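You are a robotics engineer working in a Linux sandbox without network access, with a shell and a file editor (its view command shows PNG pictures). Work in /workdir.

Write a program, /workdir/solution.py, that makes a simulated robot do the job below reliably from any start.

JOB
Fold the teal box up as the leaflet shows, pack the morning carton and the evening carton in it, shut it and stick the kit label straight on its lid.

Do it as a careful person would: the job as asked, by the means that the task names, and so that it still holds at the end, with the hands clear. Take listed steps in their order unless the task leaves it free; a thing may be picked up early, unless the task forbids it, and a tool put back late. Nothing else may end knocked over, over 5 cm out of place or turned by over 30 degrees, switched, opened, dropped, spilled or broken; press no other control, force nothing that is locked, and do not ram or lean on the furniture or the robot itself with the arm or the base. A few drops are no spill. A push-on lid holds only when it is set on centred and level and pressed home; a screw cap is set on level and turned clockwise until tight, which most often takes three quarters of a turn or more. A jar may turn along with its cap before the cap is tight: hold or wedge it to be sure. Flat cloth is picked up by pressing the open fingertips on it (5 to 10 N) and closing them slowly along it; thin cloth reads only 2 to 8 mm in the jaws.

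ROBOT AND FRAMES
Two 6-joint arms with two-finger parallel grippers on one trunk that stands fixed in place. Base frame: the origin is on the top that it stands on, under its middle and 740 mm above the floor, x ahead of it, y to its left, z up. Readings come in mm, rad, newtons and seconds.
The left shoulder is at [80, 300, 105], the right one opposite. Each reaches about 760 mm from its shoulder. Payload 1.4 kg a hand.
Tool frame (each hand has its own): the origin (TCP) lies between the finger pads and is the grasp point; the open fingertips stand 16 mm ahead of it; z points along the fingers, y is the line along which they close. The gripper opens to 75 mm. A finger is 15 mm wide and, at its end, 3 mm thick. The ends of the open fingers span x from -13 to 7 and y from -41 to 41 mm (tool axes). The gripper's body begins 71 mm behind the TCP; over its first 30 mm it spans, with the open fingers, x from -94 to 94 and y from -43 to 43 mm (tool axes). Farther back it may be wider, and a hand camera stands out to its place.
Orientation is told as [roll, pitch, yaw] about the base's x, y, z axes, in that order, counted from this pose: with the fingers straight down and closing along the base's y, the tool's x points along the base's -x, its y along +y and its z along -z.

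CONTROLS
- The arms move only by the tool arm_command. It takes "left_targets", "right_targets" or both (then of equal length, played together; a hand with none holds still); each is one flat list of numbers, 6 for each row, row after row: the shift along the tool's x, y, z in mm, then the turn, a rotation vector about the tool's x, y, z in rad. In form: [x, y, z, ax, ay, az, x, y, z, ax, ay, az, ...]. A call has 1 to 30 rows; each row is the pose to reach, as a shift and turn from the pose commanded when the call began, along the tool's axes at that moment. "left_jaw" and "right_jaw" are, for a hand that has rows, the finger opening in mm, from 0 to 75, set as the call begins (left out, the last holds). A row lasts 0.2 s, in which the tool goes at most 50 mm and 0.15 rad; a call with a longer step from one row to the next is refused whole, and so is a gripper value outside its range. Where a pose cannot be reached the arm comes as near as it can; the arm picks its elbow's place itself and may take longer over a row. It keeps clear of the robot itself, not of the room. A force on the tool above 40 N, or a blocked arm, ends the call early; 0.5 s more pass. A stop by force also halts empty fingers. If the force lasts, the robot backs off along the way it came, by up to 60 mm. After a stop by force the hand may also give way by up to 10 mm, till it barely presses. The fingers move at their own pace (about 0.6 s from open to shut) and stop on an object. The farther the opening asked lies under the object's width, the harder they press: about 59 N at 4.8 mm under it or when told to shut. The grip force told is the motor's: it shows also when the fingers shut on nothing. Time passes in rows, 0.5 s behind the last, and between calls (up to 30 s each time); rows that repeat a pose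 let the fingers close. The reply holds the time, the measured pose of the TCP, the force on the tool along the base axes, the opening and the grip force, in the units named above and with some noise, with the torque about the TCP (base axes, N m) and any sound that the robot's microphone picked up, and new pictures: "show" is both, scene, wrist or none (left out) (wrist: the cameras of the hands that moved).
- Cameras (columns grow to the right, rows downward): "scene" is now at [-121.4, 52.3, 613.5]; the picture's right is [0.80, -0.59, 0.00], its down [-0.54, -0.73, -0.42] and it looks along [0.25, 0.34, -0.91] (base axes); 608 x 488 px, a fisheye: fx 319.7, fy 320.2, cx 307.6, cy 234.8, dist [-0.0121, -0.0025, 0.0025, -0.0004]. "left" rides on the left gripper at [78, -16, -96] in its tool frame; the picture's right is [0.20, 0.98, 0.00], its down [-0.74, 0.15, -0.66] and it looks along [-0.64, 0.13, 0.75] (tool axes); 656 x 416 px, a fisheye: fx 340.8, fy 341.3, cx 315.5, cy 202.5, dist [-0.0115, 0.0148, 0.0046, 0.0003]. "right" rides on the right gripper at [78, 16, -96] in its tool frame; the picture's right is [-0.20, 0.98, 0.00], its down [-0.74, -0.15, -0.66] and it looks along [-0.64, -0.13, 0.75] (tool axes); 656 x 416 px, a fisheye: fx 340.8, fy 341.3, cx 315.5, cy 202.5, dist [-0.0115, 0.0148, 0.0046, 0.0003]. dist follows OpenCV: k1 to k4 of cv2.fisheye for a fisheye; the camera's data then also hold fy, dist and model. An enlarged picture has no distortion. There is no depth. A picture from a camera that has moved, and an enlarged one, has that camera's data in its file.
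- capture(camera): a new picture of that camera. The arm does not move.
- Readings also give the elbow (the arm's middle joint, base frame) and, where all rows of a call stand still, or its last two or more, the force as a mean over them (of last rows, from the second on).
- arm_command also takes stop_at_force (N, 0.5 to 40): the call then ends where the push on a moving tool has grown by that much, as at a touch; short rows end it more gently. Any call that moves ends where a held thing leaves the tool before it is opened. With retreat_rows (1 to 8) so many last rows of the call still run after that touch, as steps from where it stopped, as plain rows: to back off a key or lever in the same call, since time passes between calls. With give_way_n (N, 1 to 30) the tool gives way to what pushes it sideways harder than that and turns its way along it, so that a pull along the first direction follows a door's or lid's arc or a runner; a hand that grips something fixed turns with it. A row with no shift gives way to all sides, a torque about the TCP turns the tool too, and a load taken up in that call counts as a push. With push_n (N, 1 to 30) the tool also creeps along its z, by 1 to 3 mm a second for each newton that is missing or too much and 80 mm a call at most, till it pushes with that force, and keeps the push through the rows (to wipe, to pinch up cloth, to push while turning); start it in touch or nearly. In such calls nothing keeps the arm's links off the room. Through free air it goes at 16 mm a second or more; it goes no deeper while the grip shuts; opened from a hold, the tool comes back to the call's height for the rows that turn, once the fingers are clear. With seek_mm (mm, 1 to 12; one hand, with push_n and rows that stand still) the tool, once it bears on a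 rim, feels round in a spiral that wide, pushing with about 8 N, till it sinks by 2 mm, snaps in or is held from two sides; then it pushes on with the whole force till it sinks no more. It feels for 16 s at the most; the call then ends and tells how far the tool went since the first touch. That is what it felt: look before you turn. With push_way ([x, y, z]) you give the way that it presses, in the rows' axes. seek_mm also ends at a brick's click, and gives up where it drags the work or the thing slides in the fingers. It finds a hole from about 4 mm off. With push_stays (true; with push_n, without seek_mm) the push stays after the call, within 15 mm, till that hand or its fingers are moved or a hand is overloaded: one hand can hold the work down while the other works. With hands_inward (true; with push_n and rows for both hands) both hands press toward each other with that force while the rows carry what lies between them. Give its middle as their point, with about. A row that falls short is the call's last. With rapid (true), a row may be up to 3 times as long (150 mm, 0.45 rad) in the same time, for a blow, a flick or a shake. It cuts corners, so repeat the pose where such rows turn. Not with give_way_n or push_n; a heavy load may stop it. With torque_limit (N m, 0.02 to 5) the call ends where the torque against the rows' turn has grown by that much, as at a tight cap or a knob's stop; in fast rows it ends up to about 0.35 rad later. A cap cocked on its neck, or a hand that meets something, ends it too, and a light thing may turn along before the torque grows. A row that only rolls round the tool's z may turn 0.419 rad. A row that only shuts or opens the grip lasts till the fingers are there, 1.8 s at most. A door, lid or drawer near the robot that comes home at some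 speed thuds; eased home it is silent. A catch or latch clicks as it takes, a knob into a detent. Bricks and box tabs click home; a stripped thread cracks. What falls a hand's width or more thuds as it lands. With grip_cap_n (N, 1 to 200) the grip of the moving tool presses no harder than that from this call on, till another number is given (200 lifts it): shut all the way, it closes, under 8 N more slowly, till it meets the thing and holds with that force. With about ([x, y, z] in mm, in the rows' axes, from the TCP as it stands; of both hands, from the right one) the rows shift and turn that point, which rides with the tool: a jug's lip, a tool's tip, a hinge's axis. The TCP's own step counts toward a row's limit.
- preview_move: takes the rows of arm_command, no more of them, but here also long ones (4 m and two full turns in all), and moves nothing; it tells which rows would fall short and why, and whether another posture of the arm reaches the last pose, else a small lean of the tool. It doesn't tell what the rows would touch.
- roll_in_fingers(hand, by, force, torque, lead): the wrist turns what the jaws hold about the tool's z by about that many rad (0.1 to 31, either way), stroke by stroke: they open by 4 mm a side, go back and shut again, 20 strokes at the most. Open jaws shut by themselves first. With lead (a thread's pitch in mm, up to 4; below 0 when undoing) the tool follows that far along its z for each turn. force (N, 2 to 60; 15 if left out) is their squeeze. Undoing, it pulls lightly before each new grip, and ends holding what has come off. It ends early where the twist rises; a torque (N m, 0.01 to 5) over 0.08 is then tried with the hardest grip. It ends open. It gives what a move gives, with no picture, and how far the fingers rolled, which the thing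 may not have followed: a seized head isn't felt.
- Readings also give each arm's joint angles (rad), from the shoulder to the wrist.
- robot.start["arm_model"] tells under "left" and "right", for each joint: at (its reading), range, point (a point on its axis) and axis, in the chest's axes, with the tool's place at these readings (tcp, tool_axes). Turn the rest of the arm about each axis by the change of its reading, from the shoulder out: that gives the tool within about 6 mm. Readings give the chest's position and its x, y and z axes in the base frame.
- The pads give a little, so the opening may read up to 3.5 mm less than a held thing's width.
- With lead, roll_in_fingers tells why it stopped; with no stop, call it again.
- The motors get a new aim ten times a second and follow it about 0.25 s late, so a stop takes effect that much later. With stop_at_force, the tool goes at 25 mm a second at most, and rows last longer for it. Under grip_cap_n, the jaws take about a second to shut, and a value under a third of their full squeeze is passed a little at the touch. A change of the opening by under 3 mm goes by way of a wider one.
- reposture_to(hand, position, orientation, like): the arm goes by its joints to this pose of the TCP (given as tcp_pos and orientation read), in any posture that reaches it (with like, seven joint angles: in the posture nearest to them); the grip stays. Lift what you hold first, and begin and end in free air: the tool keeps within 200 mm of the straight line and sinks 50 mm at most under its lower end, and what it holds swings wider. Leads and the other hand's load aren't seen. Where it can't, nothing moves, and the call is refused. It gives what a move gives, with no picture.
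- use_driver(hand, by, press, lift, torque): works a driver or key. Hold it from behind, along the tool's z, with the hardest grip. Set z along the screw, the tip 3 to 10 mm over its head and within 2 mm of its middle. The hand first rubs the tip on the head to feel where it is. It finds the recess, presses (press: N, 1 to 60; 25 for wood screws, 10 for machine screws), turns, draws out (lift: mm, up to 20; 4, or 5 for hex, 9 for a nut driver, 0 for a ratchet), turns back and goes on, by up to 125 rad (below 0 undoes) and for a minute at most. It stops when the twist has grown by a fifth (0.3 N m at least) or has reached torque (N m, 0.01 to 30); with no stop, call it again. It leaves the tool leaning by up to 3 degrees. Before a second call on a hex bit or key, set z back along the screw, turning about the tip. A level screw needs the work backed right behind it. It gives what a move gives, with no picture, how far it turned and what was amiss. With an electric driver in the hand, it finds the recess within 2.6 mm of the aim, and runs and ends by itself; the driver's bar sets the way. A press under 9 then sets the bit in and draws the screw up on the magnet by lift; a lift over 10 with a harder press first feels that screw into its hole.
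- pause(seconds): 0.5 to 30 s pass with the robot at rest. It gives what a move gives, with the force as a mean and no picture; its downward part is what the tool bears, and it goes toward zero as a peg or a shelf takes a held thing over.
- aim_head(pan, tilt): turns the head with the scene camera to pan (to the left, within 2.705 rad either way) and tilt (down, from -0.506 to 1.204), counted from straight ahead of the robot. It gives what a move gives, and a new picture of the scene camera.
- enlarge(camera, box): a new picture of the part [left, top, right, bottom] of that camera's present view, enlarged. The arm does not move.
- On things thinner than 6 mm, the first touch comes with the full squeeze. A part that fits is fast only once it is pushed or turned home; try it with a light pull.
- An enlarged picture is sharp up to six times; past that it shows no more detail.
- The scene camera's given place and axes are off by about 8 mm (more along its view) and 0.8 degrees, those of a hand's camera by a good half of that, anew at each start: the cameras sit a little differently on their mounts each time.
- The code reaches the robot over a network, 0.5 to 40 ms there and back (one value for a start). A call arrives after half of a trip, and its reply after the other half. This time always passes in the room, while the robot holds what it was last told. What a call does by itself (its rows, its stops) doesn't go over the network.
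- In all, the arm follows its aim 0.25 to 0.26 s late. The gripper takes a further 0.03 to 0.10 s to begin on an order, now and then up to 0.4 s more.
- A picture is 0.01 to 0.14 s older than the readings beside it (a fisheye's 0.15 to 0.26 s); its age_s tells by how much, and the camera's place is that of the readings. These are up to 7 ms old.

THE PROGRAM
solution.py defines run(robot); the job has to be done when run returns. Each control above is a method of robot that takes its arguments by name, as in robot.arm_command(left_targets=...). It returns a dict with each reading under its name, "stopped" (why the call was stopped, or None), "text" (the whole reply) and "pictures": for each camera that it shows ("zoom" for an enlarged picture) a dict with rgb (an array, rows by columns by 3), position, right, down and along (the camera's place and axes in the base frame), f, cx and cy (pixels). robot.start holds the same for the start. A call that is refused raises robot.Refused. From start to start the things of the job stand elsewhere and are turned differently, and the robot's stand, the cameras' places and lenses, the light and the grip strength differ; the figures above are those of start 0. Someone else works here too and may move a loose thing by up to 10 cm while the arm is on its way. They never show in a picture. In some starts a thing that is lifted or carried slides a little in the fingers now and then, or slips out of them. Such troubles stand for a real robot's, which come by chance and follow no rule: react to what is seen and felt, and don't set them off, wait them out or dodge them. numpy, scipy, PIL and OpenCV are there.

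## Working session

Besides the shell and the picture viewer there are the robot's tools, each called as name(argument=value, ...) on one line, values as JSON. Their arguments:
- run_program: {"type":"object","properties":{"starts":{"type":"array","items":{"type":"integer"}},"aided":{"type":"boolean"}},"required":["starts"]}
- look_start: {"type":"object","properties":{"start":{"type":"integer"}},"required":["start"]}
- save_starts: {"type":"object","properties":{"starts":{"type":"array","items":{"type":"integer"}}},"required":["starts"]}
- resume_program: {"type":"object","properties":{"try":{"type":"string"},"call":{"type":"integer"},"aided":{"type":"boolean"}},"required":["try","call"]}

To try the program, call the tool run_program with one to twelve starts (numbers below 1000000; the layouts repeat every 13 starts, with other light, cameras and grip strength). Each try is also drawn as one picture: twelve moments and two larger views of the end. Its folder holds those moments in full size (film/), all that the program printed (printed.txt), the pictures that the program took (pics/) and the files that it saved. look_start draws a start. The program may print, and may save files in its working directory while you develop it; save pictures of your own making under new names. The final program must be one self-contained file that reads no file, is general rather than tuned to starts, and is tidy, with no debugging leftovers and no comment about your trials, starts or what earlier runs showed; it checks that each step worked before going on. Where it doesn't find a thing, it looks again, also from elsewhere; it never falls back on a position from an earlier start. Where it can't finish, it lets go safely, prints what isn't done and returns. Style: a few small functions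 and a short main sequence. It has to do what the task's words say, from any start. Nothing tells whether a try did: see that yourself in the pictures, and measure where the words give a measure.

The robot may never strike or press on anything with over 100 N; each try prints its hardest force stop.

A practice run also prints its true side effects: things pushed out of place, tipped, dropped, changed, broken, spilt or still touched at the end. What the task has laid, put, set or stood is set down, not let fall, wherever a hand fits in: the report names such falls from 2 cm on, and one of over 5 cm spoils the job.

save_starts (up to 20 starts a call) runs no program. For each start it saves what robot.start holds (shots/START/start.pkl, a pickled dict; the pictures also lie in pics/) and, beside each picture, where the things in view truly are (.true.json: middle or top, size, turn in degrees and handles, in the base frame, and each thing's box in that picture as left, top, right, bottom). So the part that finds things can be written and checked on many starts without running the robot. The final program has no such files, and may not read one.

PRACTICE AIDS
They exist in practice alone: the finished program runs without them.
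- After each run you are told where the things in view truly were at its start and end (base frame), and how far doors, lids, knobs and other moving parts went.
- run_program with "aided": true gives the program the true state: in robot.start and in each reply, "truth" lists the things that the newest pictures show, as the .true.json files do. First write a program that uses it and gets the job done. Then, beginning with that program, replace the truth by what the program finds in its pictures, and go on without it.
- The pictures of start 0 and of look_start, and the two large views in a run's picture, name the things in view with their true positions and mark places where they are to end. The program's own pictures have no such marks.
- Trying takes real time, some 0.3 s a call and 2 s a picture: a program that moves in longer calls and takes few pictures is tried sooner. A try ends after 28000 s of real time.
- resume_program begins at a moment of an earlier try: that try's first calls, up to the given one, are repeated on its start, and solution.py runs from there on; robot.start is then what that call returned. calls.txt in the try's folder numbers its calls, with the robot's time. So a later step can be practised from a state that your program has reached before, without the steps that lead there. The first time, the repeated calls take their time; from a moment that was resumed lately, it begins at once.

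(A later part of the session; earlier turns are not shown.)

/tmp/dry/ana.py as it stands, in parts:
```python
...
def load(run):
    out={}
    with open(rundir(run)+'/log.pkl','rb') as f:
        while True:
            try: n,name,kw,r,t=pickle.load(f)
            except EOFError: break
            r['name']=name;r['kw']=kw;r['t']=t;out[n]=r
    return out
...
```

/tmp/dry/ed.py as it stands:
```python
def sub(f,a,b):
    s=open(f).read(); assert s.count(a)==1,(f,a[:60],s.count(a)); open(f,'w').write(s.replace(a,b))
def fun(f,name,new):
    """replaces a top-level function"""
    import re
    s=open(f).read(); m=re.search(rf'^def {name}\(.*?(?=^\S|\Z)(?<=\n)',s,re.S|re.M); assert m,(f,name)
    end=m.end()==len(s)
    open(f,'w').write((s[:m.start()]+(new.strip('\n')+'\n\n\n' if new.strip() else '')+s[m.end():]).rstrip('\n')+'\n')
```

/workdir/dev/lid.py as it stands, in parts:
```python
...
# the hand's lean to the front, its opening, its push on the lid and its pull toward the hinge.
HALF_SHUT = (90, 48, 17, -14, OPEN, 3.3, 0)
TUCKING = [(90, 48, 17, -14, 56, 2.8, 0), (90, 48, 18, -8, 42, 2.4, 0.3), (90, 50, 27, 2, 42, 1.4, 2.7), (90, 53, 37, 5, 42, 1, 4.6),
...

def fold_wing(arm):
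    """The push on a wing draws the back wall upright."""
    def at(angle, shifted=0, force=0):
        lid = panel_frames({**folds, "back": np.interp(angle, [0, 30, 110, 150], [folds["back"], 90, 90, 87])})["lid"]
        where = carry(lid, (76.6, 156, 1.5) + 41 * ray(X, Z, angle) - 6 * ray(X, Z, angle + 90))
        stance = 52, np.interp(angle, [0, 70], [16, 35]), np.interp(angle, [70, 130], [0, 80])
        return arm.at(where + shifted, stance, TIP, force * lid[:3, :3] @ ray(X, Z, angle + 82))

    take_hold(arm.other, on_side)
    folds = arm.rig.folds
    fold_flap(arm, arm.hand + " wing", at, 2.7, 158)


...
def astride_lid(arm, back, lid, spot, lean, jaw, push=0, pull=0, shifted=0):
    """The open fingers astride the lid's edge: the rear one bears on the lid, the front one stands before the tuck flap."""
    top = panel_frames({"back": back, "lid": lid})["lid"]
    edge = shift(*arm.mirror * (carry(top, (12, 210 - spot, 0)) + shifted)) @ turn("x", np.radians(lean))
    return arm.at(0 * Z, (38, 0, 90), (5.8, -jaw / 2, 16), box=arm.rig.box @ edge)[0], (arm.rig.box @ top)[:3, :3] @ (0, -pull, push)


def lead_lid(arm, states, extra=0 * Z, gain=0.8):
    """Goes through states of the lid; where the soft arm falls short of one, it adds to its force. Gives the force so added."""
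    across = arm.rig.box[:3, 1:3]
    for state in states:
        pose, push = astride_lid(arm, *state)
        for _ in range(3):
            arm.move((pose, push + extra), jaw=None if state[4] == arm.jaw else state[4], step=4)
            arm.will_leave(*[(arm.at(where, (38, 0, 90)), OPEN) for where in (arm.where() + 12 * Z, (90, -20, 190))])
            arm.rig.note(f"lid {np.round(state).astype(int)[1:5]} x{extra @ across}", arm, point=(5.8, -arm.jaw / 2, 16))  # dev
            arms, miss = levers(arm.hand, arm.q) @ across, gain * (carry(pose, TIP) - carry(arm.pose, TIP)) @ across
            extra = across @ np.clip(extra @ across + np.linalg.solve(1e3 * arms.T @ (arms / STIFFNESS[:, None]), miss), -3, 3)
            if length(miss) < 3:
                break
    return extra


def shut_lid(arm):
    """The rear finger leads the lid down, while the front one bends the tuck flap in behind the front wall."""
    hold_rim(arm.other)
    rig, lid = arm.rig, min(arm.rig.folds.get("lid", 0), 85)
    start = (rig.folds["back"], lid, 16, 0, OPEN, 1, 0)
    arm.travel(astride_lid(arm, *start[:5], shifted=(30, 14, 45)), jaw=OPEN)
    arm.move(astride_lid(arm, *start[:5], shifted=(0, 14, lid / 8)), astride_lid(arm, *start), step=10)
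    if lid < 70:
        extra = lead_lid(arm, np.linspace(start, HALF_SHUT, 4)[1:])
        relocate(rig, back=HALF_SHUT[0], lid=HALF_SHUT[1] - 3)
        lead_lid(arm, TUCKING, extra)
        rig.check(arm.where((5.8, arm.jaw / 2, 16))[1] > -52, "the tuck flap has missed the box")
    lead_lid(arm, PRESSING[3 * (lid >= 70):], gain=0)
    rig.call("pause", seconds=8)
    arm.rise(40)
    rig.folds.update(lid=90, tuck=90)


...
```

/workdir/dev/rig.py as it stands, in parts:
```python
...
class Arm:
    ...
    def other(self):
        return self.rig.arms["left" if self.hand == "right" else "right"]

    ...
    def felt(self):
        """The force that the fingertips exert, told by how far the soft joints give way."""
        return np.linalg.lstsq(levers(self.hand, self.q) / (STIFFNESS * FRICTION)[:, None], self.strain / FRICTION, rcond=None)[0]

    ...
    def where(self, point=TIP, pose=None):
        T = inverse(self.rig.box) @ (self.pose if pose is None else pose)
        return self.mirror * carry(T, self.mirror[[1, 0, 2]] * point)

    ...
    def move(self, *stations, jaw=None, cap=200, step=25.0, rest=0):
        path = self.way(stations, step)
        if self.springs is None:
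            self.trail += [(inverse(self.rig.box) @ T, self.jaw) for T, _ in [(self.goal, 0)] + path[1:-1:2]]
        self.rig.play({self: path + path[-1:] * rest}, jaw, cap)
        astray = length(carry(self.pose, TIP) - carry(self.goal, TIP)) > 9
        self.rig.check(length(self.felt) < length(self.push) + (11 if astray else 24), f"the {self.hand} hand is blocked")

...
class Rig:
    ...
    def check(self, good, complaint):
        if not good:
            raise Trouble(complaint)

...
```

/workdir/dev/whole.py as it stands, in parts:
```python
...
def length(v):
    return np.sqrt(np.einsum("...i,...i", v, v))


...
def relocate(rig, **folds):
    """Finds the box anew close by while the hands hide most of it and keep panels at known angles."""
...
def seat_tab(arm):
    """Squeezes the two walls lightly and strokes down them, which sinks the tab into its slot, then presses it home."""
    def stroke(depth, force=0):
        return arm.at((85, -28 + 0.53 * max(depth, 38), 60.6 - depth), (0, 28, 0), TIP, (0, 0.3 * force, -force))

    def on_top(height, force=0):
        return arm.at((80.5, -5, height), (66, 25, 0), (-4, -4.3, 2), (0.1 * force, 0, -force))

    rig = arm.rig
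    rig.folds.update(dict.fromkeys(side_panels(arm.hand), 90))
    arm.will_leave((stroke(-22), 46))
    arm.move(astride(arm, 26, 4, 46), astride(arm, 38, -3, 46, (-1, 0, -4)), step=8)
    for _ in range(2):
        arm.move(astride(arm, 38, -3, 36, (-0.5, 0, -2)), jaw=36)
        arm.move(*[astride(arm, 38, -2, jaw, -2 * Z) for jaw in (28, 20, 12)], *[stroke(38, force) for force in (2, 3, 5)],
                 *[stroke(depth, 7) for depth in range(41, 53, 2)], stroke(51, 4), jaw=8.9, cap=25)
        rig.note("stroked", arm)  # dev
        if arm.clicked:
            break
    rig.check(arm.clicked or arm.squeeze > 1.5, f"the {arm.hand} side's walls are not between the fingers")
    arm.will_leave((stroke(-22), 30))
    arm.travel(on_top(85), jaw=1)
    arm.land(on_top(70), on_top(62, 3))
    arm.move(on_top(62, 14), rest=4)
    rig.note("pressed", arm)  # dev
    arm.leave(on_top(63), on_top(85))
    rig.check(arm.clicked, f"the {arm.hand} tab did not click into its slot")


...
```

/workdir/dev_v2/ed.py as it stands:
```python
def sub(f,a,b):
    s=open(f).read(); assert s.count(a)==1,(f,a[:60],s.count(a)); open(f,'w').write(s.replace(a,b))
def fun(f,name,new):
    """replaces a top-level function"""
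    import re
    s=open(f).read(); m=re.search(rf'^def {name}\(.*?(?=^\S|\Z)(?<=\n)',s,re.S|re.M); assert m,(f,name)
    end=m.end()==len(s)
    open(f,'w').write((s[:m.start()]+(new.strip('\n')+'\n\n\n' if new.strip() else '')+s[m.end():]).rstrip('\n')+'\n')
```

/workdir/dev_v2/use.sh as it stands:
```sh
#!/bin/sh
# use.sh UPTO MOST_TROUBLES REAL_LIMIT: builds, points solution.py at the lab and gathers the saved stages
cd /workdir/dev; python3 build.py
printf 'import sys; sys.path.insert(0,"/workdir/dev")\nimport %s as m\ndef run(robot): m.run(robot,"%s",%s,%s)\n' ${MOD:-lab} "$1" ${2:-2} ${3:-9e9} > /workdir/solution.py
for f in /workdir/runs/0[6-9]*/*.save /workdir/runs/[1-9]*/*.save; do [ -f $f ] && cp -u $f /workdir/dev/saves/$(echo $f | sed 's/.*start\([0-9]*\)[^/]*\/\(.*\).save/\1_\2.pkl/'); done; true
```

```bash
cd /workdir/dev; cut -c1-200 ../runs/082_start62/out.txt | sed 's/box\[[^ ]* //; s/[lr][WIT][0-9]* //g; s/ F[89][0-9]//g; s/\.0\b//g' | awk '/\] lid \[/{k=$3 $4 $5 $6 $7; if(k==p) next; p=k} {print}' | tail -n +12
```

```text
[457] lid [ 48  17 -14  56] x[-0.7  0.8] l:(13.3 -15.5 114.9) e(1.3 -6.7 -2) F(1 -0.9 0) w55.9  B91 lid48 tuck55
[460] lid [48 18 -8 42] x[1.5 1.9] l:(8.9 -11.8 123.5) e(-3.1 -3.7 7.4) F(-0.7 0.4 -1.9) w42.1  B91 lid41 tuck61
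[461] lid [48 18 -8 42] x[1.9 0.9] l:(8.3 -10.7 121.3) e(-3.7 -2.6 5.2) F(-0.1 0.6 -1.8) w42.1  B91 lid41 tuck67
[462] lid [48 18 -8 42] x[2.1 0.2] l:(8.3 -8.8 119.7) e(-3.7 -0.8 3.5) F(-0 0.6 -2.2) w42.1  B91 lid41 tuck69
[463] lid [50 27  2 42] x[ 2.1 -0.3] l:(12.1 8.2 109.2) e(0.1 11.3 1) F(0.4 1.4 -2.2) w42.3  lid50 tuck79
[465] lid [50 27  2 42] x[-0.6 -0.5] l:(13.6 4.1 106.9) e(1.6 7.2 -1.3) F(-0.3 -0.5 -3.2) w42.3  lid54 tuck71
[466] lid [53 37  5 42] x[-1.6 -0.3] l:(15.9 2.8 93.2) e(3.9 0.3 -6.1) F(0.3 1.4 -1.9) w42.1  lid63 tuck71
[467] lid [53 37  5 42] x[-1.5  0.7] l:(16 2.5 92.3) e(4 0 -7.1) F(0.3 1.5 -1.3) w41.9  lid64 tuck71
[469] lid [59 37 10 42] x[-1.6  2.9] l:(9.2 1.6 98) e(-2.8 2.9 4) F(0.6 0.9 -0.3) w41.9  lid61 tuck70
[470] lid [59 37 10 42] x[-2.   2.3] l:(9.2 1.7 98) e(-2.8 3 4.1) F(0.3 0.6 -1.4) w41.9  lid61 tuck70
[471] lid [59 37 10 42] x[-2.5  1.7] l:(9.2 1.5 96.6) e(-2.8 2.8 2.6) F(0.4 0.3 -1.8) w42  lid62 tuck70
[472] lid [65 37 16 42] x[-2.8  1.3] l:(9.4 -2.9 91.4) e(-2.6 1.6 3.2) F(0 0.4 -2.1) w41.8  lid67 tuck68
[473] lid [72 37 22 42] x[-3.   0.8] l:(9.8 -6.2 84) e(-2.2 1.3 2.8) F(0.5 0.4 -1.1) w41.8  lid73 tuck67
[474] lid [74 37 22 42] x[0. 0.] l:(12.7 -6.3 77.1) e(0.7 1.9 -2.1) F(0.1 0.3 -2.8) w41.8  lid78 tuck63
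[475] lid [75 38 16 52] x[0. 0.] l:(15.2 -1.5 72.5) e(3.2 6 -5.4) F(-0.1 -0.5 -2.9) w52.1  lid81 tuck53
[476] lid [76 40 10 62] x[0. 0.] l:(15.8 1.3 72.4) e(3.8 7.1 -3.9) F(-0.5 -1 -3.3) w62.1  lid81 tuck52
[477] lid [85 38  0 62] x[0. 0.] l:(15.8 0.3 70.3) e(3.8 8.7 1.9) F(-1.4 -1.6 -5.6) w62  lid83 tuck43
[478] lid [93 38  0 62] x[0. 0.] l:(15.3 -1.1 68.2) e(3.3 7.9 8.3) F(-2.9 -1.7 -12.8) w62  lid86 tuck19
[484] located q0.62 B(296.2 -87.3 -51.3) err(1.1 -0.3 -0.9) B92/91 
=== call 485 t=1174 real=161 shut_box
[488] lid probes [57 60 63 66 69 72 75 78] l:(152.5 -11.4 115.8) e(2.4 -1.4 0.8) F(-0.7 0.3 -1.1) w75.4  B91 lid53 tuck39
TROUBLE the lid springs open []
[489] then l:(345.1 321.4 206.4) e(-0.5 -0.7 -2.4) F(0.3 -0.4 1) w75.4 r:(252.3 -158.3 209) e(-0.8 -0.2 0.3) F(0.1 0.1 -0.2) w0.4  B91 lid53 tuck39
[490] located q0.86 B(296.4 -87.2 -51.3) err(1.1 -0.1 -0.9) B93/91 lid51/53 lW100/100 rW93/95 
[493] lid probes [57 60 63 66 69 72 75 78] l:(152.9 -10.6 115.4) e(2.9 -0.6 0.4) F(-0.6 0.2 -1) w75.4  B91 lid53 tuck39
[494] >> shut_lid left -16  
[495] located q0.82 B(296.3 -87.3 -51.3) err(1.1 -0.3 -0.9) B93/91 
[498] rim held r:(81.6 -7.7 66.3) e(-2.8 1.8 2.6) F(0.1 -0.1 -11.8) w0.4  B91 lid53 tuck39
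[501] lid [54 16 -5 75] x[0. 0.] l:(15.5 -22.3 100.8) e(3.5 -4 -7.7) F(0.5 -0 0.4) w75.4  lid61 tuck39
[502] lid [54 16 -5 75] x[0.7 1.3] l:(14.6 -20.6 104.2) e(2.6 -2.3 -4.2) F(0.4 0.3 0.8) w75.4  lid59 tuck39
[503] lid [54 16 -5 75] x[1.1 2. ] l:(13.7 -19.7 104.4) e(1.7 -1.4 -4.1) F(0.4 0.5 1.4) w75.4  lid58 tuck39
[504] lid [51 17 -9 75] x[1.4 2.6] l:(11.9 -16 112.3) e(-0.1 -2.3 -0.5) F(0.2 0.2 0.9) w75.4  B91 lid54 tuck39
[505] lid [ 48  17 -14  75] x[1.7 2.7] l:(12.2 -12.2 114.7) e(0.2 -3.4 -2.1) F(0.6 0.3 1.3) w75.4  B91 lid54 tuck39
[507] located q0.61 B(296.1 -87.2 -51.2) err(0.9 -0.3 0.1) B93/91 lid47/54 
[508] lid [ 48  17 -14  56] x[2.5 3. ] l:(9.2 -6.9 119.2) e(-2.8 1.9 2.4) F(0 0.2 0.5) w56.2  B91 lid54 tuck39
[509] lid [48 18 -8 42] x[2.2 2.6] l:(9.6 -3.6 120.2) e(-2.4 4.5 4.1) F(-0.2 -0 -0.4) w41.8  B91 lid54 tuck39
[510] lid [48 18 -8 42] x[1.5 2. ] l:(11 -4.8 115.3) e(-1 3.2 -0.9) F(0.1 -0.3 0.4) w41.8  B91 lid54 tuck39
[511] lid [50 27  2 42] x[1.1 2.1] l:(10 2.4 111) e(-2 5.5 2.7) F(-0 1.1 -0.9) w42.3  lid61 tuck39
[512] lid [50 27  2 42] x[0.4 1.6] l:(10.3 3.1 109.3) e(-1.7 6.2 1.1) F(-0.1 0.4 -1.2) w42  lid62 tuck39
[513] lid [50 27  2 42] x[-0.4  1.5] l:(11.1 1.8 108.1) e(-0.9 4.9 -0.2) F(-0.4 -0.1 -1.5) w42  lid63 tuck39
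[514] lid [53 37  5 42] x[-1.1  1.5] l:(14.8 10.9 94.7) e(2.8 8.5 -4.6) F(0.7 0.6 -0.2) w42  B91 lid71 tuck39
[515] lid [53 37  5 42] x[-2.2  2.3] l:(15.6 10.2 94.2) e(3.6 7.7 -5.1) F(0.2 -0.3 -0.1) w42  B91 lid71 tuck39
[516] lid [53 37  5 42] x[-3.  3.] l:(15.1 10.1 93.8) e(3.1 7.6 -5.5) F(0.5 -1 0.7) w42  B91 lid71 tuck39
[517] lid [59 37 10 42] x[-3.  3.] l:(14.8 5.5 92.3) e(2.8 6.8 -1.7) F(0.4 -0.7 0.5) w42  lid75 tuck39
[520] lid [65 37 16 42] x[-3.  3.] l:(13.1 1.5 90.6) e(1.1 6 2.4) F(-0.5 -0.3 -0.7) w42.2  lid80 tuck39
[523] lid [72 37 22 42] x[-3.   1.9] l:(10.5 -4 89.1) e(-1.5 3.5 7.9) F(-0.4 0.3 -1.5) w42.2  lid84 tuck37
[526] lid [74 37 22 42] x[0. 0.] l:(8.6 -3.5 86.4) e(-3.4 4.6 7.2) F(-0.1 -0.1 -4.3) w42  lid86 tuck26
[527] lid [75 38 16 52] x[0. 0.] l:(9.2 -3.2 82.5) e(-2.8 4.3 4.6) F(0 -0.3 -4.3) w51.7  lid86 tuck22
[528] lid [76 40 10 62] x[0. 0.] l:(15 -9 67.9) e(3 -3.1 -8.4) F(0.4 0.4 -1.8) w61.6  lid84 tuck37
[529] lid [85 38  0 62] x[0. 0.] l:(15 -9.4 67.6) e(3 -0.9 -0.8) F(-0.6 -0.2 -4.3) w61.6  lid85 tuck33
[530] lid [93 38  0 62] x[0. 0.] l:(14.3 -10.9 67) e(2.3 -1.9 7.1) F(-2.4 -0.5 -11.9) w61.5  lid87 tuck14
[536] located q0.73 B(296 -87.1 -51.6) err(0.7 -0.3 -0.2) B86/85 
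=== call 537 t=1251 real=269 shut_box
[540] lid probes [48 51 54 63 66 69 72 75 78] l:(152 -9.7 116.7) e(1.9 0.3 1.7) F(-0.7 -0 -1.2) w74.7  B85 lid53 tuck39
TROUBLE the lid springs open []
[541] then l:(348.8 318.5 206.7) e(1.8 -1.6 -2.1) F(-0.1 -0.3 0.7) w74.7 r:(253 -157.4 208.5) e(-1.4 -0.7 -0.2) F(0.3 0.2 -0.2) w0.4  B85 lid53 tuck39
[542] located q0.82 B(295.9 -87.1 -51.6) err(0.7 -0.4 -0.2) B87/85 lid52/53 lW98/100 rW93/95 
[545] lid probes [48 51 54 63 66 69 72 75 78] l:(151.6 -10.6 119.6) e(1.5 -0.7 4.6) F(-2.1 -0 -3.3) w74.7  B85 lid53 tuck39
[546] >> shut_lid left -14  
[547] located q0.81 B(295.9 -87 -51.6) err(0.6 -0.3 -0.2) B87/85 
[550] rim held r:(80.5 -7.4 66.6) e(-3.8 2.1 2.8) F(0.1 -0.2 -12.1) w0.4  B85 lid53 tuck39
[553] lid [48 16 -5 75] x[0. 0.] l:(17.4 -10 110.6) e(5.4 -5 -8.8) F(0.2 -0.1 0.7) w74.7  lid59 tuck39
[554] lid [48 16 -5 75] x[0.9 1.5] l:(14.3 -8.4 115.7) e(2.3 -3.3 -3.7) F(0.2 0.3 1) w74.7  lid56 tuck39
[555] lid [48 16 -5 75] x[1.4 2.1] l:(13.2 -7.7 118.8) e(1.2 -2.7 -0.6) F(0.2 0.7 0.8) w74.7  lid54 tuck39
[556] lid [48 17 -9 75] x[1.8 2.1] l:(12 -5.9 117.4) e(0 1 -0.7) F(0.1 -0.1 0.7) w74.7  lid54 tuck39
[557] lid [ 48  17 -14  75] x[1.6 2.3] l:(13.1 -9.3 115.1) e(1.1 -0.5 -1.7) F(0.7 -0.1 1.1) w74.7  lid57 tuck39
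[558] located q0.66 B(296 -86.9 -51.7) err(0.6 -0.2 -0.3) B90/85 lid48/57 
[559] lid [ 48  17 -14  56] x[1.8 2.6] l:(12.4 -10.4 117.1) e(0.4 -1.6 0.2) F(-0.5 0 -0.1) w55.9  B85 lid56 tuck39
[560] lid [48 18 -8 42] x[2.  2.5] l:(10.3 -7.8 120.1) e(-1.7 0.3 4) F(0 0.4 -0.4) w41.7  B85 lid55 tuck40
[561] lid [48 18 -8 42] x[1.9 1.9] l:(10.4 -7.5 119.2) e(-1.6 0.6 3) F(0.2 0.3 -0.5) w41.7  B85 lid55 tuck40
[562] lid [50 27  2 42] x[1.7 1.5] l:(10.5 4 113.1) e(-1.5 7.1 4.9) F(-0.1 1.5 -2) w41.8  lid65 tuck42
[563] lid [50 27  2 42] x[0.7 0.7] l:(10.3 3 109.3) e(-1.7 6.1 1) F(0.2 0.8 -1.9) w41.8  lid67 tuck42
[564] lid [50 27  2 42] x[-0.1  0.5] l:(11.3 2 107.9) e(-0.7 5.1 -0.4) F(0.3 0.3 -1.8) w41.7  lid68 tuck42
[565] lid [53 37  5 42] x[-0.7  0.6] l:(14.5 0.1 93.3) e(2.5 -2.4 -6) F(0.7 2.5 -1.1) w41.8  lid78 tuck41
[566] lid [53 37  5 42] x[-0.4  1.5] l:(14.9 2.8 92.2) e(2.9 0.3 -7.1) F(0.9 2.4 -0.2) w41.8  lid79 tuck40
[568] lid [59 37 10 42] x[-0.3  3. ] l:(12.5 1.5 94.6) e(0.5 2.8 0.6) F(1.4 2.1 1.4) w41.8  lid80 tuck40
[569] lid [65 37 16 42] x[-0.7  2.9] l:(10.3 -1 91.3) e(-1.7 3.5 3) F(0.8 1.9 0.1) w41.8  lid84 tuck40
[570] lid [65 37 16 42] x[-1.2  2.4] l:(10.1 -0.6 91) e(-1.9 3.9 2.8) F(0.6 1.5 -0.8) w41.8  lid85 tuck40
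[571] lid [65 37 16 42] x[-1.7  1.9] l:(10 -0.7 90.8) e(-2 3.8 2.5) F(0.4 1 -1.3) w41.8  lid85 tuck40
[572] lid [72 37 22 42] x[-2.2  1.6] l:(9.7 -5.2 87.8) e(-2.3 2.3 6.6) F(0 1.2 -1.7) w41.7  lid89 tuck31
[573] lid [72 37 22 42] x[-2.5  0.5] l:(9.4 -4.4 87.1) e(-2.6 3.1 5.9) F(0.1 0.8 -2.4) w41.6  lid90 tuck28
[574] lid [72 37 22 42] x[-2.9 -0.4] l:(9.5 -4 87.4) e(-2.5 3.5 6.2) F(0.1 0.4 -3.2) w41.6  lid90 tuck27
[575] lid [74 37 22 42] x[0. 0.] l:(9.3 -3.8 85.2) e(-2.7 4.4 6) F(0.5 -0.1 -3.5) w41.2  lid91 tuck20
[576] lid [75 38 16 52] x[0. 0.] l:(10.1 2.6 83.6) e(-1.9 10.2 5.7) F(-0.2 -1.3 -3.6) w51.4  lid92 tuck16
[577] lid [76 40 10 62] x[0. 0.] l:(15.1 -7.1 69.5) e(3.1 -1.2 -6.9) F(0.2 0.1 -2.1) w62.1  lid87 tuck38
[578] lid [85 38  0 62] x[0. 0.] l:(15.2 -6.8 68.6) e(3.2 1.7 0.2) F(-1.3 -0.6 -5.2) w62.1  lid89 tuck30
[579] lid [93 38  0 62] x[0. 0.] l:(14.3 -7.8 65.9) e(2.3 1.2 6) F(-2 -0.9 -11.2) w62  lid92 tuck5
[585] located q0.71 B(295.5 -86 -52.1) err(1 0.1 -0.7) B87/86 
=== call 586 t=1325 real=404 shut_box
[589] lid probes [51 54 57 60 63 69 72 75 78] l:(152.4 -13.1 119.2) e(2.3 -3.2 4.3) F(-2.3 0.4 -3.7) w75.3  B86 lid57 tuck28
TROUBLE the lid springs open []
[590] then l:(348.5 319.3 207.3) e(-0.1 2.4 -1.4) F(0 -0.5 0.9) w75.3 r:(257.1 -156.1 206.9) e(0.3 -1.3 -1.8) F(-0.5 -0.1 0.7) w0.4  B86 lid57 tuck28
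```

```bash
cd /workdir/dev; for r in 079 081 082; do echo $r; grep -E "\] lid \[|rim held" ../runs/${r}_start62/out.txt | awk -v r=$r '{n=substr($1,2,3)+0} (r=="079"&&n<480)||(r=="081"&&n>472&&n<495)||(r=="082"&&n<470)' | sed -E 's/^(\[[0-9]+\]).*(F\([^)]*\)).*box(\[[^]]*\][-0-9]*).*/\1 \2 \3/' | tr '\n' ' '; echo; done; cat > s_.py <<'E'
from ana import *
L=load('82_62')
for n in range(450,470):
    r=L[n]
    if 'right_tcp_pos' in r and r['name']=='arm_command': print(n,np.round(r['right_tcp_pos'],1),r['right_force'],end=' | ')
E
python3 s_.py
```

```text
079
[458] F(0.2 -0.0 -11.7) [277,-104,2]-53 [461] F(-0.7 -2.0 -0.5) [277,-104,2]-53 [462] F(-0.7 -2.1 -0.2) [276,-105,2]-53 [463] F(-0.1 -2.6 -0.3) [272,-106,2]-51 [464] F(0.3 -2.2 -0.7) [272,-106,2]-50 [466] F(-0.5 -1.4 -1.4) [264,-111,2]-45 [467] F(0.1 -0.6 -0.8) [264,-111,2]-45 [468] F(0.5 -0.1 -0.2) [264,-111,2]-45 [469] F(0.2 0.6 -1.6) [262,-112,2]-43 [470] F(0.3 0.7 -2.0) [262,-112,2]-43 [471] F(0.3 1.0 -2.2) [262,-112,2]-43 [472] F(0.1 3.5 -3.9) [262,-112,2]-43 [473] F(0.2 3.9 -4.4) [262,-112,2]-43 [474] F(0.2 3.9 -5.0) [262,-112,2]-43 [475] F(0.5 3.9 -6.2) [271,-105,2]-51 [476] F(0.6 2.5 -5.5) [271,-105,2]-51 [477] F(0.5 1.1 -5.0) [271,-105,2]-51 [478] F(-0.1 -0.0 -3.7) [271,-105,2]-51 [479] F(-0.6 -0.9 -4.1) [271,-105,2]-51 
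081
[473] F(-0.7 -0.0 -12.7) [267,-111,2]-47 [476] F(-0.1 -1.1 -0.5) [267,-110,2]-47 [477] F(0.1 -1.3 -0.6) [267,-110,2]-47 [478] F(0.1 -1.8 -0.9) [267,-111,2]-47 [479] F(0.0 -1.8 -0.5) [267,-111,2]-47 [481] F(-0.1 -0.8 -0.1) [263,-113,2]-44 [482] F(-0.0 -0.1 -0.1) [263,-113,2]-44 [483] F(0.1 -0.0 -0.5) [263,-113,2]-44 [484] F(-0.2 0.5 -1.2) [263,-113,2]-44 [485] F(0.0 0.5 -1.5) [263,-113,2]-44 [486] F(-0.0 0.6 -1.7) [263,-113,2]-44 [487] F(0.7 3.1 -2.5) [263,-113,2]-44 [488] F(0.7 3.2 -3.1) [263,-113,2]-44 [489] F(0.9 3.4 -3.4) [263,-113,2]-44 [490] F(2.2 5.1 -2.2) [263,-113,2]-44 [491] F(2.2 4.6 -1.3) [263,-113,2]-44 [492] F(2.0 4.1 -0.9) [263,-113,2]-44 [493] F(1.7 3.5 -0.6) [263,-113,2]-44 [494] F(1.5 3.1 -1.0) [263,-113,2]-44 
082
[449] F(-0.3 -0.0 -12.2) [279,-105,2]-55 [452] F(-0.1 -1.9 -0.1) [279,-105,2]-55 [453] F(-0.4 -2.9 -1.0) [277,-106,2]-54 [454] F(-0.3 -2.7 -0.7) [275,-106,2]-53 [455] F(0.5 -2.3 -0.2) [275,-106,2]-53 [457] F(1.0 -0.9 0.0) [270,-108,2]-50 [458] F(0.5 -0.4 -0.2) [270,-108,2]-50 [459] F(0.7 -0.0 0.3) [270,-108,2]-50 [460] F(-0.7 0.4 -1.9) [267,-110,2]-48 [461] F(-0.1 0.6 -1.8) [267,-110,2]-48 [462] F(-0.0 0.6 -2.2) [267,-110,2]-48 [463] F(0.4 1.4 -2.2) [286,-92,2]-49 [464] F(0.0 0.3 -2.9) [286,-92,2]-49 [465] F(-0.3 -0.5 -3.2) [286,-92,2]-49 [466] F(0.3 1.4 -1.9) [286,-92,2]-49 [467] F(0.3 1.5 -1.3) [286,-92,2]-49 [468] F(0.1 1.2 -0.7) [287,-91,2]-49 [469] F(0.6 0.9 -0.3) [288,-91,2]-49 
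450 [ 326.6 -192.2   73.1] [0.5, 1.6, 13.3] | 451 [ 326.6 -192.1   73. ] [0.9, -0.7, 13.4] | 452 [ 326.5 -192.1   73. ] [-0.4, 0.8, 13.0] | 453 [ 326.3 -192.    73. ] [-0.8, 1.2, 12.8] | 454 [ 325.9 -191.7   73.1] [0.8, -0.5, 12.6] | 455 [ 325.9 -191.7   73.1] [0.0, 0.5, 14.0] | 457 [ 325.7 -191.6   72.9] [-1.3, -0.5, 13.3] | 458 [ 325.7 -191.6   72.9] [-1.0, 0.1, 12.9] | 459 [ 325.7 -191.6   72.9] [0.3, 0.1, 14.2] | 460 [ 327.5 -193.4   70.4] [-0.5, -0.4, 13.1] | 461 [ 340.2 -206.6   39.3] [3.6, -0.1, 0.7] | 462 [ 340.  -206.8   38.8] [0.7, 0.5, 0.7] | 463 [ 340.1 -207.1   38.6] [-0.9, -0.1, 1.1] | 464 [ 340.1 -207.    38.6] [0.0, -0.4, 1.7] | 465 [ 340.  -207.    38.6] [-0.2, 0.7, 0.8] | 466 [ 340.  -207.    38.5] [1.1, 0.3, 0.6] | 467 [ 339.9 -207.    38.5] [0.1, -0.1, 0.7] | 468 [ 339.9 -207.    38.4] [1.0, -0.8, 1.1] | 469 [ 339.9 -207.    38.4] [0.1, 0.8, 0.4] | 
```

```bash
cd /workdir/dev; cat > e_.py <<'E'
from ed import *
s=open('lid.py').read()
a=s.index('HALF_SHUT =');b=s.index('\n\ndef fold_wing')
s=s[:a]+'''HALF_SHUT = (90, 52, 20, -15, OPEN, 2.8, 1.5)
BENDING = [(90, 52, 30, -15, 71, 2.6, 2.4), (90, 52, 38, -15, 67, 2.6, 2.4), (90, 52, 40, -15, 63, 2.6, 1), (90, 52, 40, -11, 59, 2, 1.5),
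           (90, 52, 40, -6, 55, 1.3, 2.4), (90, 52, 40, -2, 51, 1, 3.1), (90, 52, 40, 1, 47, 0.8, 3.8), (90, 53, 40, 5, 43, 0.8, 4.3)]
TUCKING = [(90, 59, 40, 10, 43, 1, 4.3), (90, 65, 40, 16, 43, 1, 4.3), (90, 72, 40, 22, 43, 1, 4.3)]
PRESSING = [(90, 74, 40, 21, 47, 2.5, 2.5), (90, 75, 40, 16, 54, 3, 1), (90, 76, 40, 10, 62, 3, 0.5), (89, 85, 40, 0, 62, 4, 0),
            (89, 93, 40, 0, 62, 9, -1)]
'''+s[b:]
open('lid.py','w').write(s)
sub('lid.py','''        extra = lead_lid(arm, np.linspace(start, HALF_SHUT, 4)[1:])
        relocate(rig, back=HALF_SHUT[0], lid=HALF_SHUT[1] - 3)
        lead_lid(arm, TUCKING, extra)
        rig.check(arm.where((5.8, arm.jaw / 2, 16))[1] > -52, "the tuck flap has missed the box")
''','''        extra = lead_lid(arm, np.linspace(start, HALF_SHUT, 5)[1:])
        relocate(rig, back=90, lid=50)
        extra = lead_lid(arm, BENDING, extra)
        relocate(rig, lid=55, tuck=105)
        rig.folds["tuck"] = 57
        rig.check(length(arm.felt) > 2.8, "the tuck flap has slipped from the fingers")
        lead_lid(arm, TUCKING, extra)
''')
sub('lid.py','''            arms, miss =''','''            arm.rig.check(arm.other.felt[2] < -6, "the hand has slid off the rim")
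            arms, miss =''')
sub('lid.py','(12, 210 - spot, 0)','(5, 210 - spot, 0)')
sub('lid.py','for _ in range(3):\n            arm.move((pose','for _ in range(2):\n            arm.move((pose')
E
python3 e_.py; sh use.sh "" 1 9e9; cat > lo.sh <<'E'
#!/bin/sh
# lo.sh RUNDIR: short view of the lid and label steps
cut -c1-200 /workdir/runs/$1/out.txt | sed -E 's/[lr][WIT][0-9]+ //g; s/ F[89][0-9]//g; s/\.0\b//g; s/,2\]/]/; s/\/0 / /; s/ w[0-9.]+ +/ /; s/^(\[[0-9]+\]) lid \[/\1[/; s/ l:\([^)]*\)//; s/ +/ /g' | tail -n +${2:-1}
E
```

```text
(no output)
```

resume_program(try="078_start62", call=440, aided=true)

```text
start 62: the program ran to its end; ended at 1288 s after 105 calls; force stops 0; side effects: none; picture: runs/083_start62/film.png
truly, at the start (base frame, mm): teal box middle [262.0, -20.0, 2.0], turned 93.0 degrees; morning carton middle [205.0, -449.0, 9.0], turned 78.0 degrees; teal box inside top [258.0, -20.0, 3.0], turned 93.0 degrees; evening carton middle [261.0, -321.0, 9.0], turned 141.0 degrees; kit label middle [266.0, 375.0, 75.0], turned 127.0 degrees; label feeder middle [234.0, 351.0, 38.0], turned 127.0 degrees; teal box left inner wall middle [273.0, -202.0, 2.0], turned to -0.0 degrees (shut 90.0, open 0.0); teal box left wall top middle [271.0, -170.0, 2.0], turned to -0.0 degrees (shut 90.0, open 0.0); teal box left front ear middle [348.0, -122.0, 2.0], turned to -0.0 degrees (shut 90.0, open 0.0); teal box right inner wall middle [251.0, 163.0, 2.0], turned to -0.0 degrees (shut 90.0, open 0.0); teal box left outer wall middle [269.0, -138.0, 2.0], turned to -0.0 degrees (shut 90.0, open 0.0); teal box right front ear middle [335.0, 92.0, 2.0], turned to -0.0 degrees (shut 90.0, open 0.0); teal box right wall top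 middle [253.0, 131.0, 2.0], turned to -0.0 degrees (shut 90.0, open 0.0); teal box right outer wall middle [255.0, 98.0, 2.0], turned to -0.0 degrees (shut 90.0, open 0.0); teal box left back ear middle [189.0, -132.0, 2.0], turned to 0.0 degrees (shut 90.0, open 0.0); teal box front wall middle [342.0, -15.0, 2.0], turned to 0.0 degrees (shut 90.0, open 0.0)
truly, at the end (base frame, mm): teal box middle [274.0, -106.0, 2.0], turned -52.0 degrees; kit label middle [285.0, -120.0, 60.0], turned 129.0 degrees; label feeder middle [234.0, 351.0, 38.0], turned 127.0 degrees; teal box right wall top middle [326.0, -174.0, 61.0], turned to 83.3 degrees (shut 90.0, open 0.0); teal box right front ear middle [300.0, -194.0, 32.0], turned to 89.4 degrees (shut 90.0, open 0.0); teal box right outer wall middle [328.0, -176.0, 31.0], turned to 89.5 degrees (shut 90.0, open 0.0); teal box right inner wall middle [324.0, -171.0, 33.0], turned to 95.9 degrees (shut 90.0, open 0.0); teal box right lid wing middle [326.0, -162.0, 37.0], turned to 94.8 degrees (shut 90.0, open 0.0); teal box right back ear middle [351.0, -155.0, 31.0], turned to 89.4 degrees (shut 90.0, open 0.0); teal box front wall middle [230.0, -140.0, 31.0], turned to 82.9 degrees (shut 90.0, open 0.0); teal box tuck flap middle [238.0, -134.0, 30.0], turned to 81.5 degrees (shut 90.0, open 0.0); teal box lid middle [279.0, -103.0, 58.0], turned to 97.2 degrees (shut 90.0, open 0.0); teal box back wall middle [317.0, -73.0, 31.0], turned to 85.5 degrees (shut 90.0, open 0.0); teal box left wall top middle [222.0, -39.0, 61.0], turned to 87.0 degrees (shut 90.0, open 0.0); teal box left lid wing middle [235.0, -44.0, 37.0], turned to 99.7 degrees (shut 90.0, open 0.0); teal box left front ear middle [196.0, -59.0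, 32.0], turned to 89.4 degrees (shut 90.0, open 0.0)
truly, parts that move: teal box left inner wall turns from 90 (shut) to 0 (open) degrees: -0 at the start, -0 to 92.3 on the way, 92.3 at the end; teal box left wall top turns from 90 (shut) to 0 (open) degrees: -0 at the start, -0 to 87.1 on the way, 87 at the end; teal box left front ear turns from 90 (shut) to 0 (open) degrees: -0 at the start, -0 to 89.6 on the way, 89.4 at the end; teal box right inner wall turns from 90 (shut) to 0 (open) degrees: -0 at the start, -0 to 97.3 on the way, 95.9 at the end; teal box left outer wall turns from 90 (shut) to 0 (open) degrees: -0 at the start, -0 to 89.5 on the way, 89.5 at the end; teal box right front ear turns from 90 (shut) to 0 (open) degrees: -0 at the start, -0 to 90.6 on the way, 89.4 at the end; teal box right wall top turns from 90 (shut) to 0 (open) degrees: -0 at the start, -0 to 83.3 on the way, 83.3 at the end; teal box right outer wall turns from 90 (shut) to 0 (open) degrees: -0 at the start, -0 to 90.2 on the way, 89.5 at the end
```

```bash
cd /workdir/dev; sh lo.sh 083_start62 | cut -c1-150 | head -70
```

```text
[440] >> shut_lid left -6 
[440] better left 14 [ 276.3 -104.4 -54.3] 
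[441] slid [ 276.3 -104.4 -54.3] r:(88.5 -6.3 27.2) e(3.6 -0.3 1.2) F(-0.6 1.6 -8.8) box[279,-105]-55 B89 tuck54
[442] located q0.84 B(280 -108.7 -56) err(0.7 -0 -0.6) B90/89 
[446] located q0.91 B(280.4 -108.8 -55.9) err(0.9 0.3 -0.5) B90/89 
[449] rim held r:(81.7 -8.5 66.3) e(-2.7 1.1 2.6) F(-0.2 -0 -12.1) box[279,-105]-55 B89 tuck54
[452][13 17 -4 75] x[0. 0.] e(1.9 2.9 -1.8) F(-0.1 -1.5 -0.3) box[279,-105]-55 lid8 tuck55
[453][26 18 -8 75] x[-0.4 0.3] e(1.2 8.6 -0.8) F(0.2 -2.6 -0.4) box[278,-105]-55 lid18 tuck55
[454][26 18 -8 75] x[-1.5 0.5] e(2.1 4 -1.7) F(-0.1 -3 -0.5) box[277,-106]-54 lid20 tuck55
[455][ 39 19 -11 75] x[-1.9 0.8] e(1.8 -0.8 -2.1) F(0.3 -2.4 -0.4) box[275,-106]-53 lid36 tuck55
[456][ 52 20 -15 75] x[-1.8 1.2] e(1 0.1 -2.1) F(0.7 -1.7 0) box[275,-106]-53 lid49 tuck55
[457] located q0.73 B(275.8 -109.8 -53.5) err(0.6 -0.2 -0.1) B92/91 lid49/49 
[458][ 52 30 -15 71] x[-1.7 1.6] e(-0.8 -5.5 3) F(0.5 -0.4 -1.2) box[274,-106]-52 B91 lid51 tuck55
[459][ 52 30 -15 71] x[-1. 1.3] e(-1.2 -2.5 2) F(0.3 -0.3 -2.2) box[274,-106]-52 B91 lid51 tuck55
[460][ 52 38 -15 67] x[-0.7 1. ] e(-1.1 -1.1 1.4) F(0.5 -0.1 -1.8) box[274,-106]-52 B91 lid50 tuck55
[461][ 52 40 -15 63] x[-0.6 0.8] e(-0.5 -3.5 2.3) F(0.6 -0.6 -0.9) box[274,-107]-52 B91 lid51 tuck55
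[462][ 52 40 -15 63] x[-0.2 0.6] e(-1 -3.4 1.9) F(0.5 -0.3 -1.5) box[274,-107]-52 B91 lid51 tuck55
[463][ 52 40 -11 59] x[0.3 0.4] e(0.4 -3.2 -0) F(-0.5 0.5 -2.8) box[274,-107]-52 B91 lid51 tuck66
[464][52 40 -6 55] x[0.7 0.4] e(0.2 -3 0.3) F(-0.4 1.9 -2.3) box[274,-107]-52 B91 lid53 tuck74
[465][52 40 -2 51] x[1.1 0.3] e(-0.4 -4.4 1.8) F(0 3.1 -2.5) box[274,-107]-52 B91 lid53 tuck82
[466][52 40 -2 51] x[1.6 0.1] e(-0.3 -3.7 1.2) F(-0.1 3.5 -2.7) box[274,-107]-52 B91 lid53 tuck85
[467][52 40 1 47] x[ 2. -0.1] e(-0 -3.8 -0.4) F(0 4.5 -2.6) box[274,-107]-52 B90 lid54 tuck97
[468][53 40 5 43] x[ 2.5 -0.1] e(-0 -1.9 -0.1) F(0 5 -2.5) box[274,-107]-52 B88 lid58 tuck108
[469] located q0.60 B(275 -110 -52.8) err(0.1 0.4 -0.4) lid55/58 tuck105/108 
[470][59 40 10 43] x[ 2.8 -0.1] e(-0 2.3 0) F(0.3 4.9 -2.1) box[274,-106]-52 lid65 tuck110
[471][65 40 16 43] x[ 2.5 -0.2] e(0.2 4.4 -0.3) F(0.5 4.6 -1.7) box[274,-106]-52 lid73 tuck110
[472][65 40 16 43] x[ 1.9 -0.1] e(0.1 4.1 -1.3) F(0.3 4.2 -2.1) box[274,-106]-52 lid73 tuck109
[473][72 40 22 43] x[1.4 0.1] e(-0.3 3.2 -1.1) F(1.1 3.8 -0.2) box[274,-106]-52 lid79 tuck106
[474][74 40 21 47] x[0. 0.] e(0.4 4.4 -0.9) F(0.5 0.9 -2.2) box[274,-106]-52 lid81 tuck94
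[475][75 40 16 54] x[0. 0.] e(3 6.9 -0.1) F(-0.6 -0.4 -4.1) box[274,-106]-52 lid81 tuck90
[476][76 40 10 62] x[0. 0.] e(2.3 9.5 1.1) F(-1 -1.3 -4.5) box[274,-106]-52 lid80 tuck90
[477][85 40 0 62] x[0. 0.] e(1.9 7.4 -4.2) F(0.5 -1.2 -2.9) box[274,-106]-52 lid94 tuck84
[478][93 40 0 62] x[0. 0.] e(2.9 7 2.1) F(-1.5 -1.5 -10.3) box[274,-106]-52 lid97 tuck81
[484] located q0.69 B(275.2 -109.7 -53.2) err(0.8 0.2 -0.8) B86/85 
=== call 485 t=1176 real=225 shut_box
[488] lid probes [] e(2.5 1.2 5.8) F(-1.7 -0.3 -2.5) box[274,-106]-52 B85 lid97 tuck82
=== call 490 t=1185 real=236 place_label
[490] grasp 57 14 left [ 15. -33. 90.] 42 
[493] hand sees label 40.57 [-2. 2. 0.] 
[494] scooped e(1.4 -1.4 -2) F(-0.7 -0.1 -0.1) box[274,-106]-52 B85 lid97 tuck82
[495] closing [([264, 370, 89], 127, 0)] e(0.4 -2.3 -0.3) F(-0.3 0.3 -0.1) box[274,-106]-52 B85 lid97 tuck82
[496] closing [([264, 369, 92], 126, 12)] e(0.8 -1.8 -1.4) F(-0.1 0.2 0.4) box[274,-106]-52 B85 lid97 tuck82
[497] closing [([264, 365, 96], 126, 29)] e(2.1 -3.7 -1.6) F(-1.3 0.2 -0.7) box[274,-106]-52 B85 lid97 tuck82
[498] closing [([267, 360, 91], 125, 27)] e(3.2 -1.6 -2.7) F(-1.2 0 -0.3) box[274,-106]-52 B85 lid97 tuck82
[499] closing [([270, 359, 91], 121, 29)] e(2.3 -1.6 -0.4) F(-0.8 0.1 -0.1) box[274,-106]-52 B85 lid97 tuck82
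[500] closing [([270, 362, 75], 118, 0)] e(0.9 -2.1 -2.7) F(0.2 0.2 0.8) box[274,-106]-52 B85 lid97 tuck82
[501] taken [([270, 362, 75], 118, 0)] e(0.5 -1.2 -0.6) F(0.3 0.1 0.7) box[274,-106]-52 B85 lid97 tuck82
[502] located q0.70 B(275.2 -109.6 -53.2) err(0.7 0.2 -0.8) B86/85 
[504] located q0.63 B(275.2 -109.6 -53.1) err(0.7 0.2 -0.7) B86/85 
[505] label 0.05 None 
TROUBLE the label is lost ['lay_label', 'find_label']
[505] then e(0.3 -1.2 -0.3) F(0.5 0.3 0.8) r:(252.2 -121.6 207.6) e(-0.6 -1.9 -1.1) F(-0.3 0.1 0.3) w0.4 box[274,-106]-52 B85 lid97 tuck82
[507] located q0.70 B(275.2 -109.6 -53.2) err(0.7 0.2 -0.8) B86/85 
[507] grasp 57 14 left [ 15. -33. 90.] 42 
[510] hand sees label 30.47 [-11.8 4. -8. ] 
[510] grasp 55 14 left [ 15. -32.9 100. ] 50 
[513] hand sees label 40.51 [ 0. -0. -1.] 
[514] scooped e(0.1 0.1 -1.1) F(0.9 0.1 1) box[274,-106]-52 B85 lid97 tuck82
[515] closing [([269, 359, 87], 118, 0)] e(0.4 -0.7 -1.5) F(0.2 -0.2 0.5) box[274,-106]-52 B85 lid97 tuck82
[516] closing [([269, 356, 91], 118, 5)] e(1 -0.6 -0.4) F(-0.3 0 0.2) box[274,-106]-52 B85 lid97 tuck82
[517] closing [([269, 355, 93], 118, 17)] e(0.4 -0.8 -1.5) F(0.4 -0.1 0.8) box[274,-106]-52 B85 lid97 tuck82
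[518] closing [([271, 354, 92], 121, 28)] e(0.8 -0.1 -1.3) F(0.1 -0 0.5) box[274,-106]-52 B85 lid97 tuck82
[519] closing [([272, 354, 92], 121, 29)] e(-0.1 0.3 -0.2) F(0.8 0.2 0.8) box[274,-106]-52 B85 lid97 tuck82
[520] closing [([271, 352, 91], 121, 32)] e(-0.8 -1.8 -1.4) F(0.8 0.2 0.6) box[274,-106]-52 B85 lid97 tuck82
[521] taken [([264, 353, 139], 122, 40)] e(0.3 0.3 0.1) F(-0.6 -0.2 -0.5) box[274,-106]-52 B85 lid97 tuck82
[522] located q0.70 B(275.2 -109.6 -53.2) err(0.7 0.2 -0.8) B86/85 
[524] located q0.68 B(275.2 -109.6 -53.1) err(0.7 0.1 -0.7) B91/85 
[525] label 70.49 [3. 8. 1.] 
[525] held [-5.4 3.1 4. ] tilt 60 
[527] presser 18 (30, 12, 0) 
```

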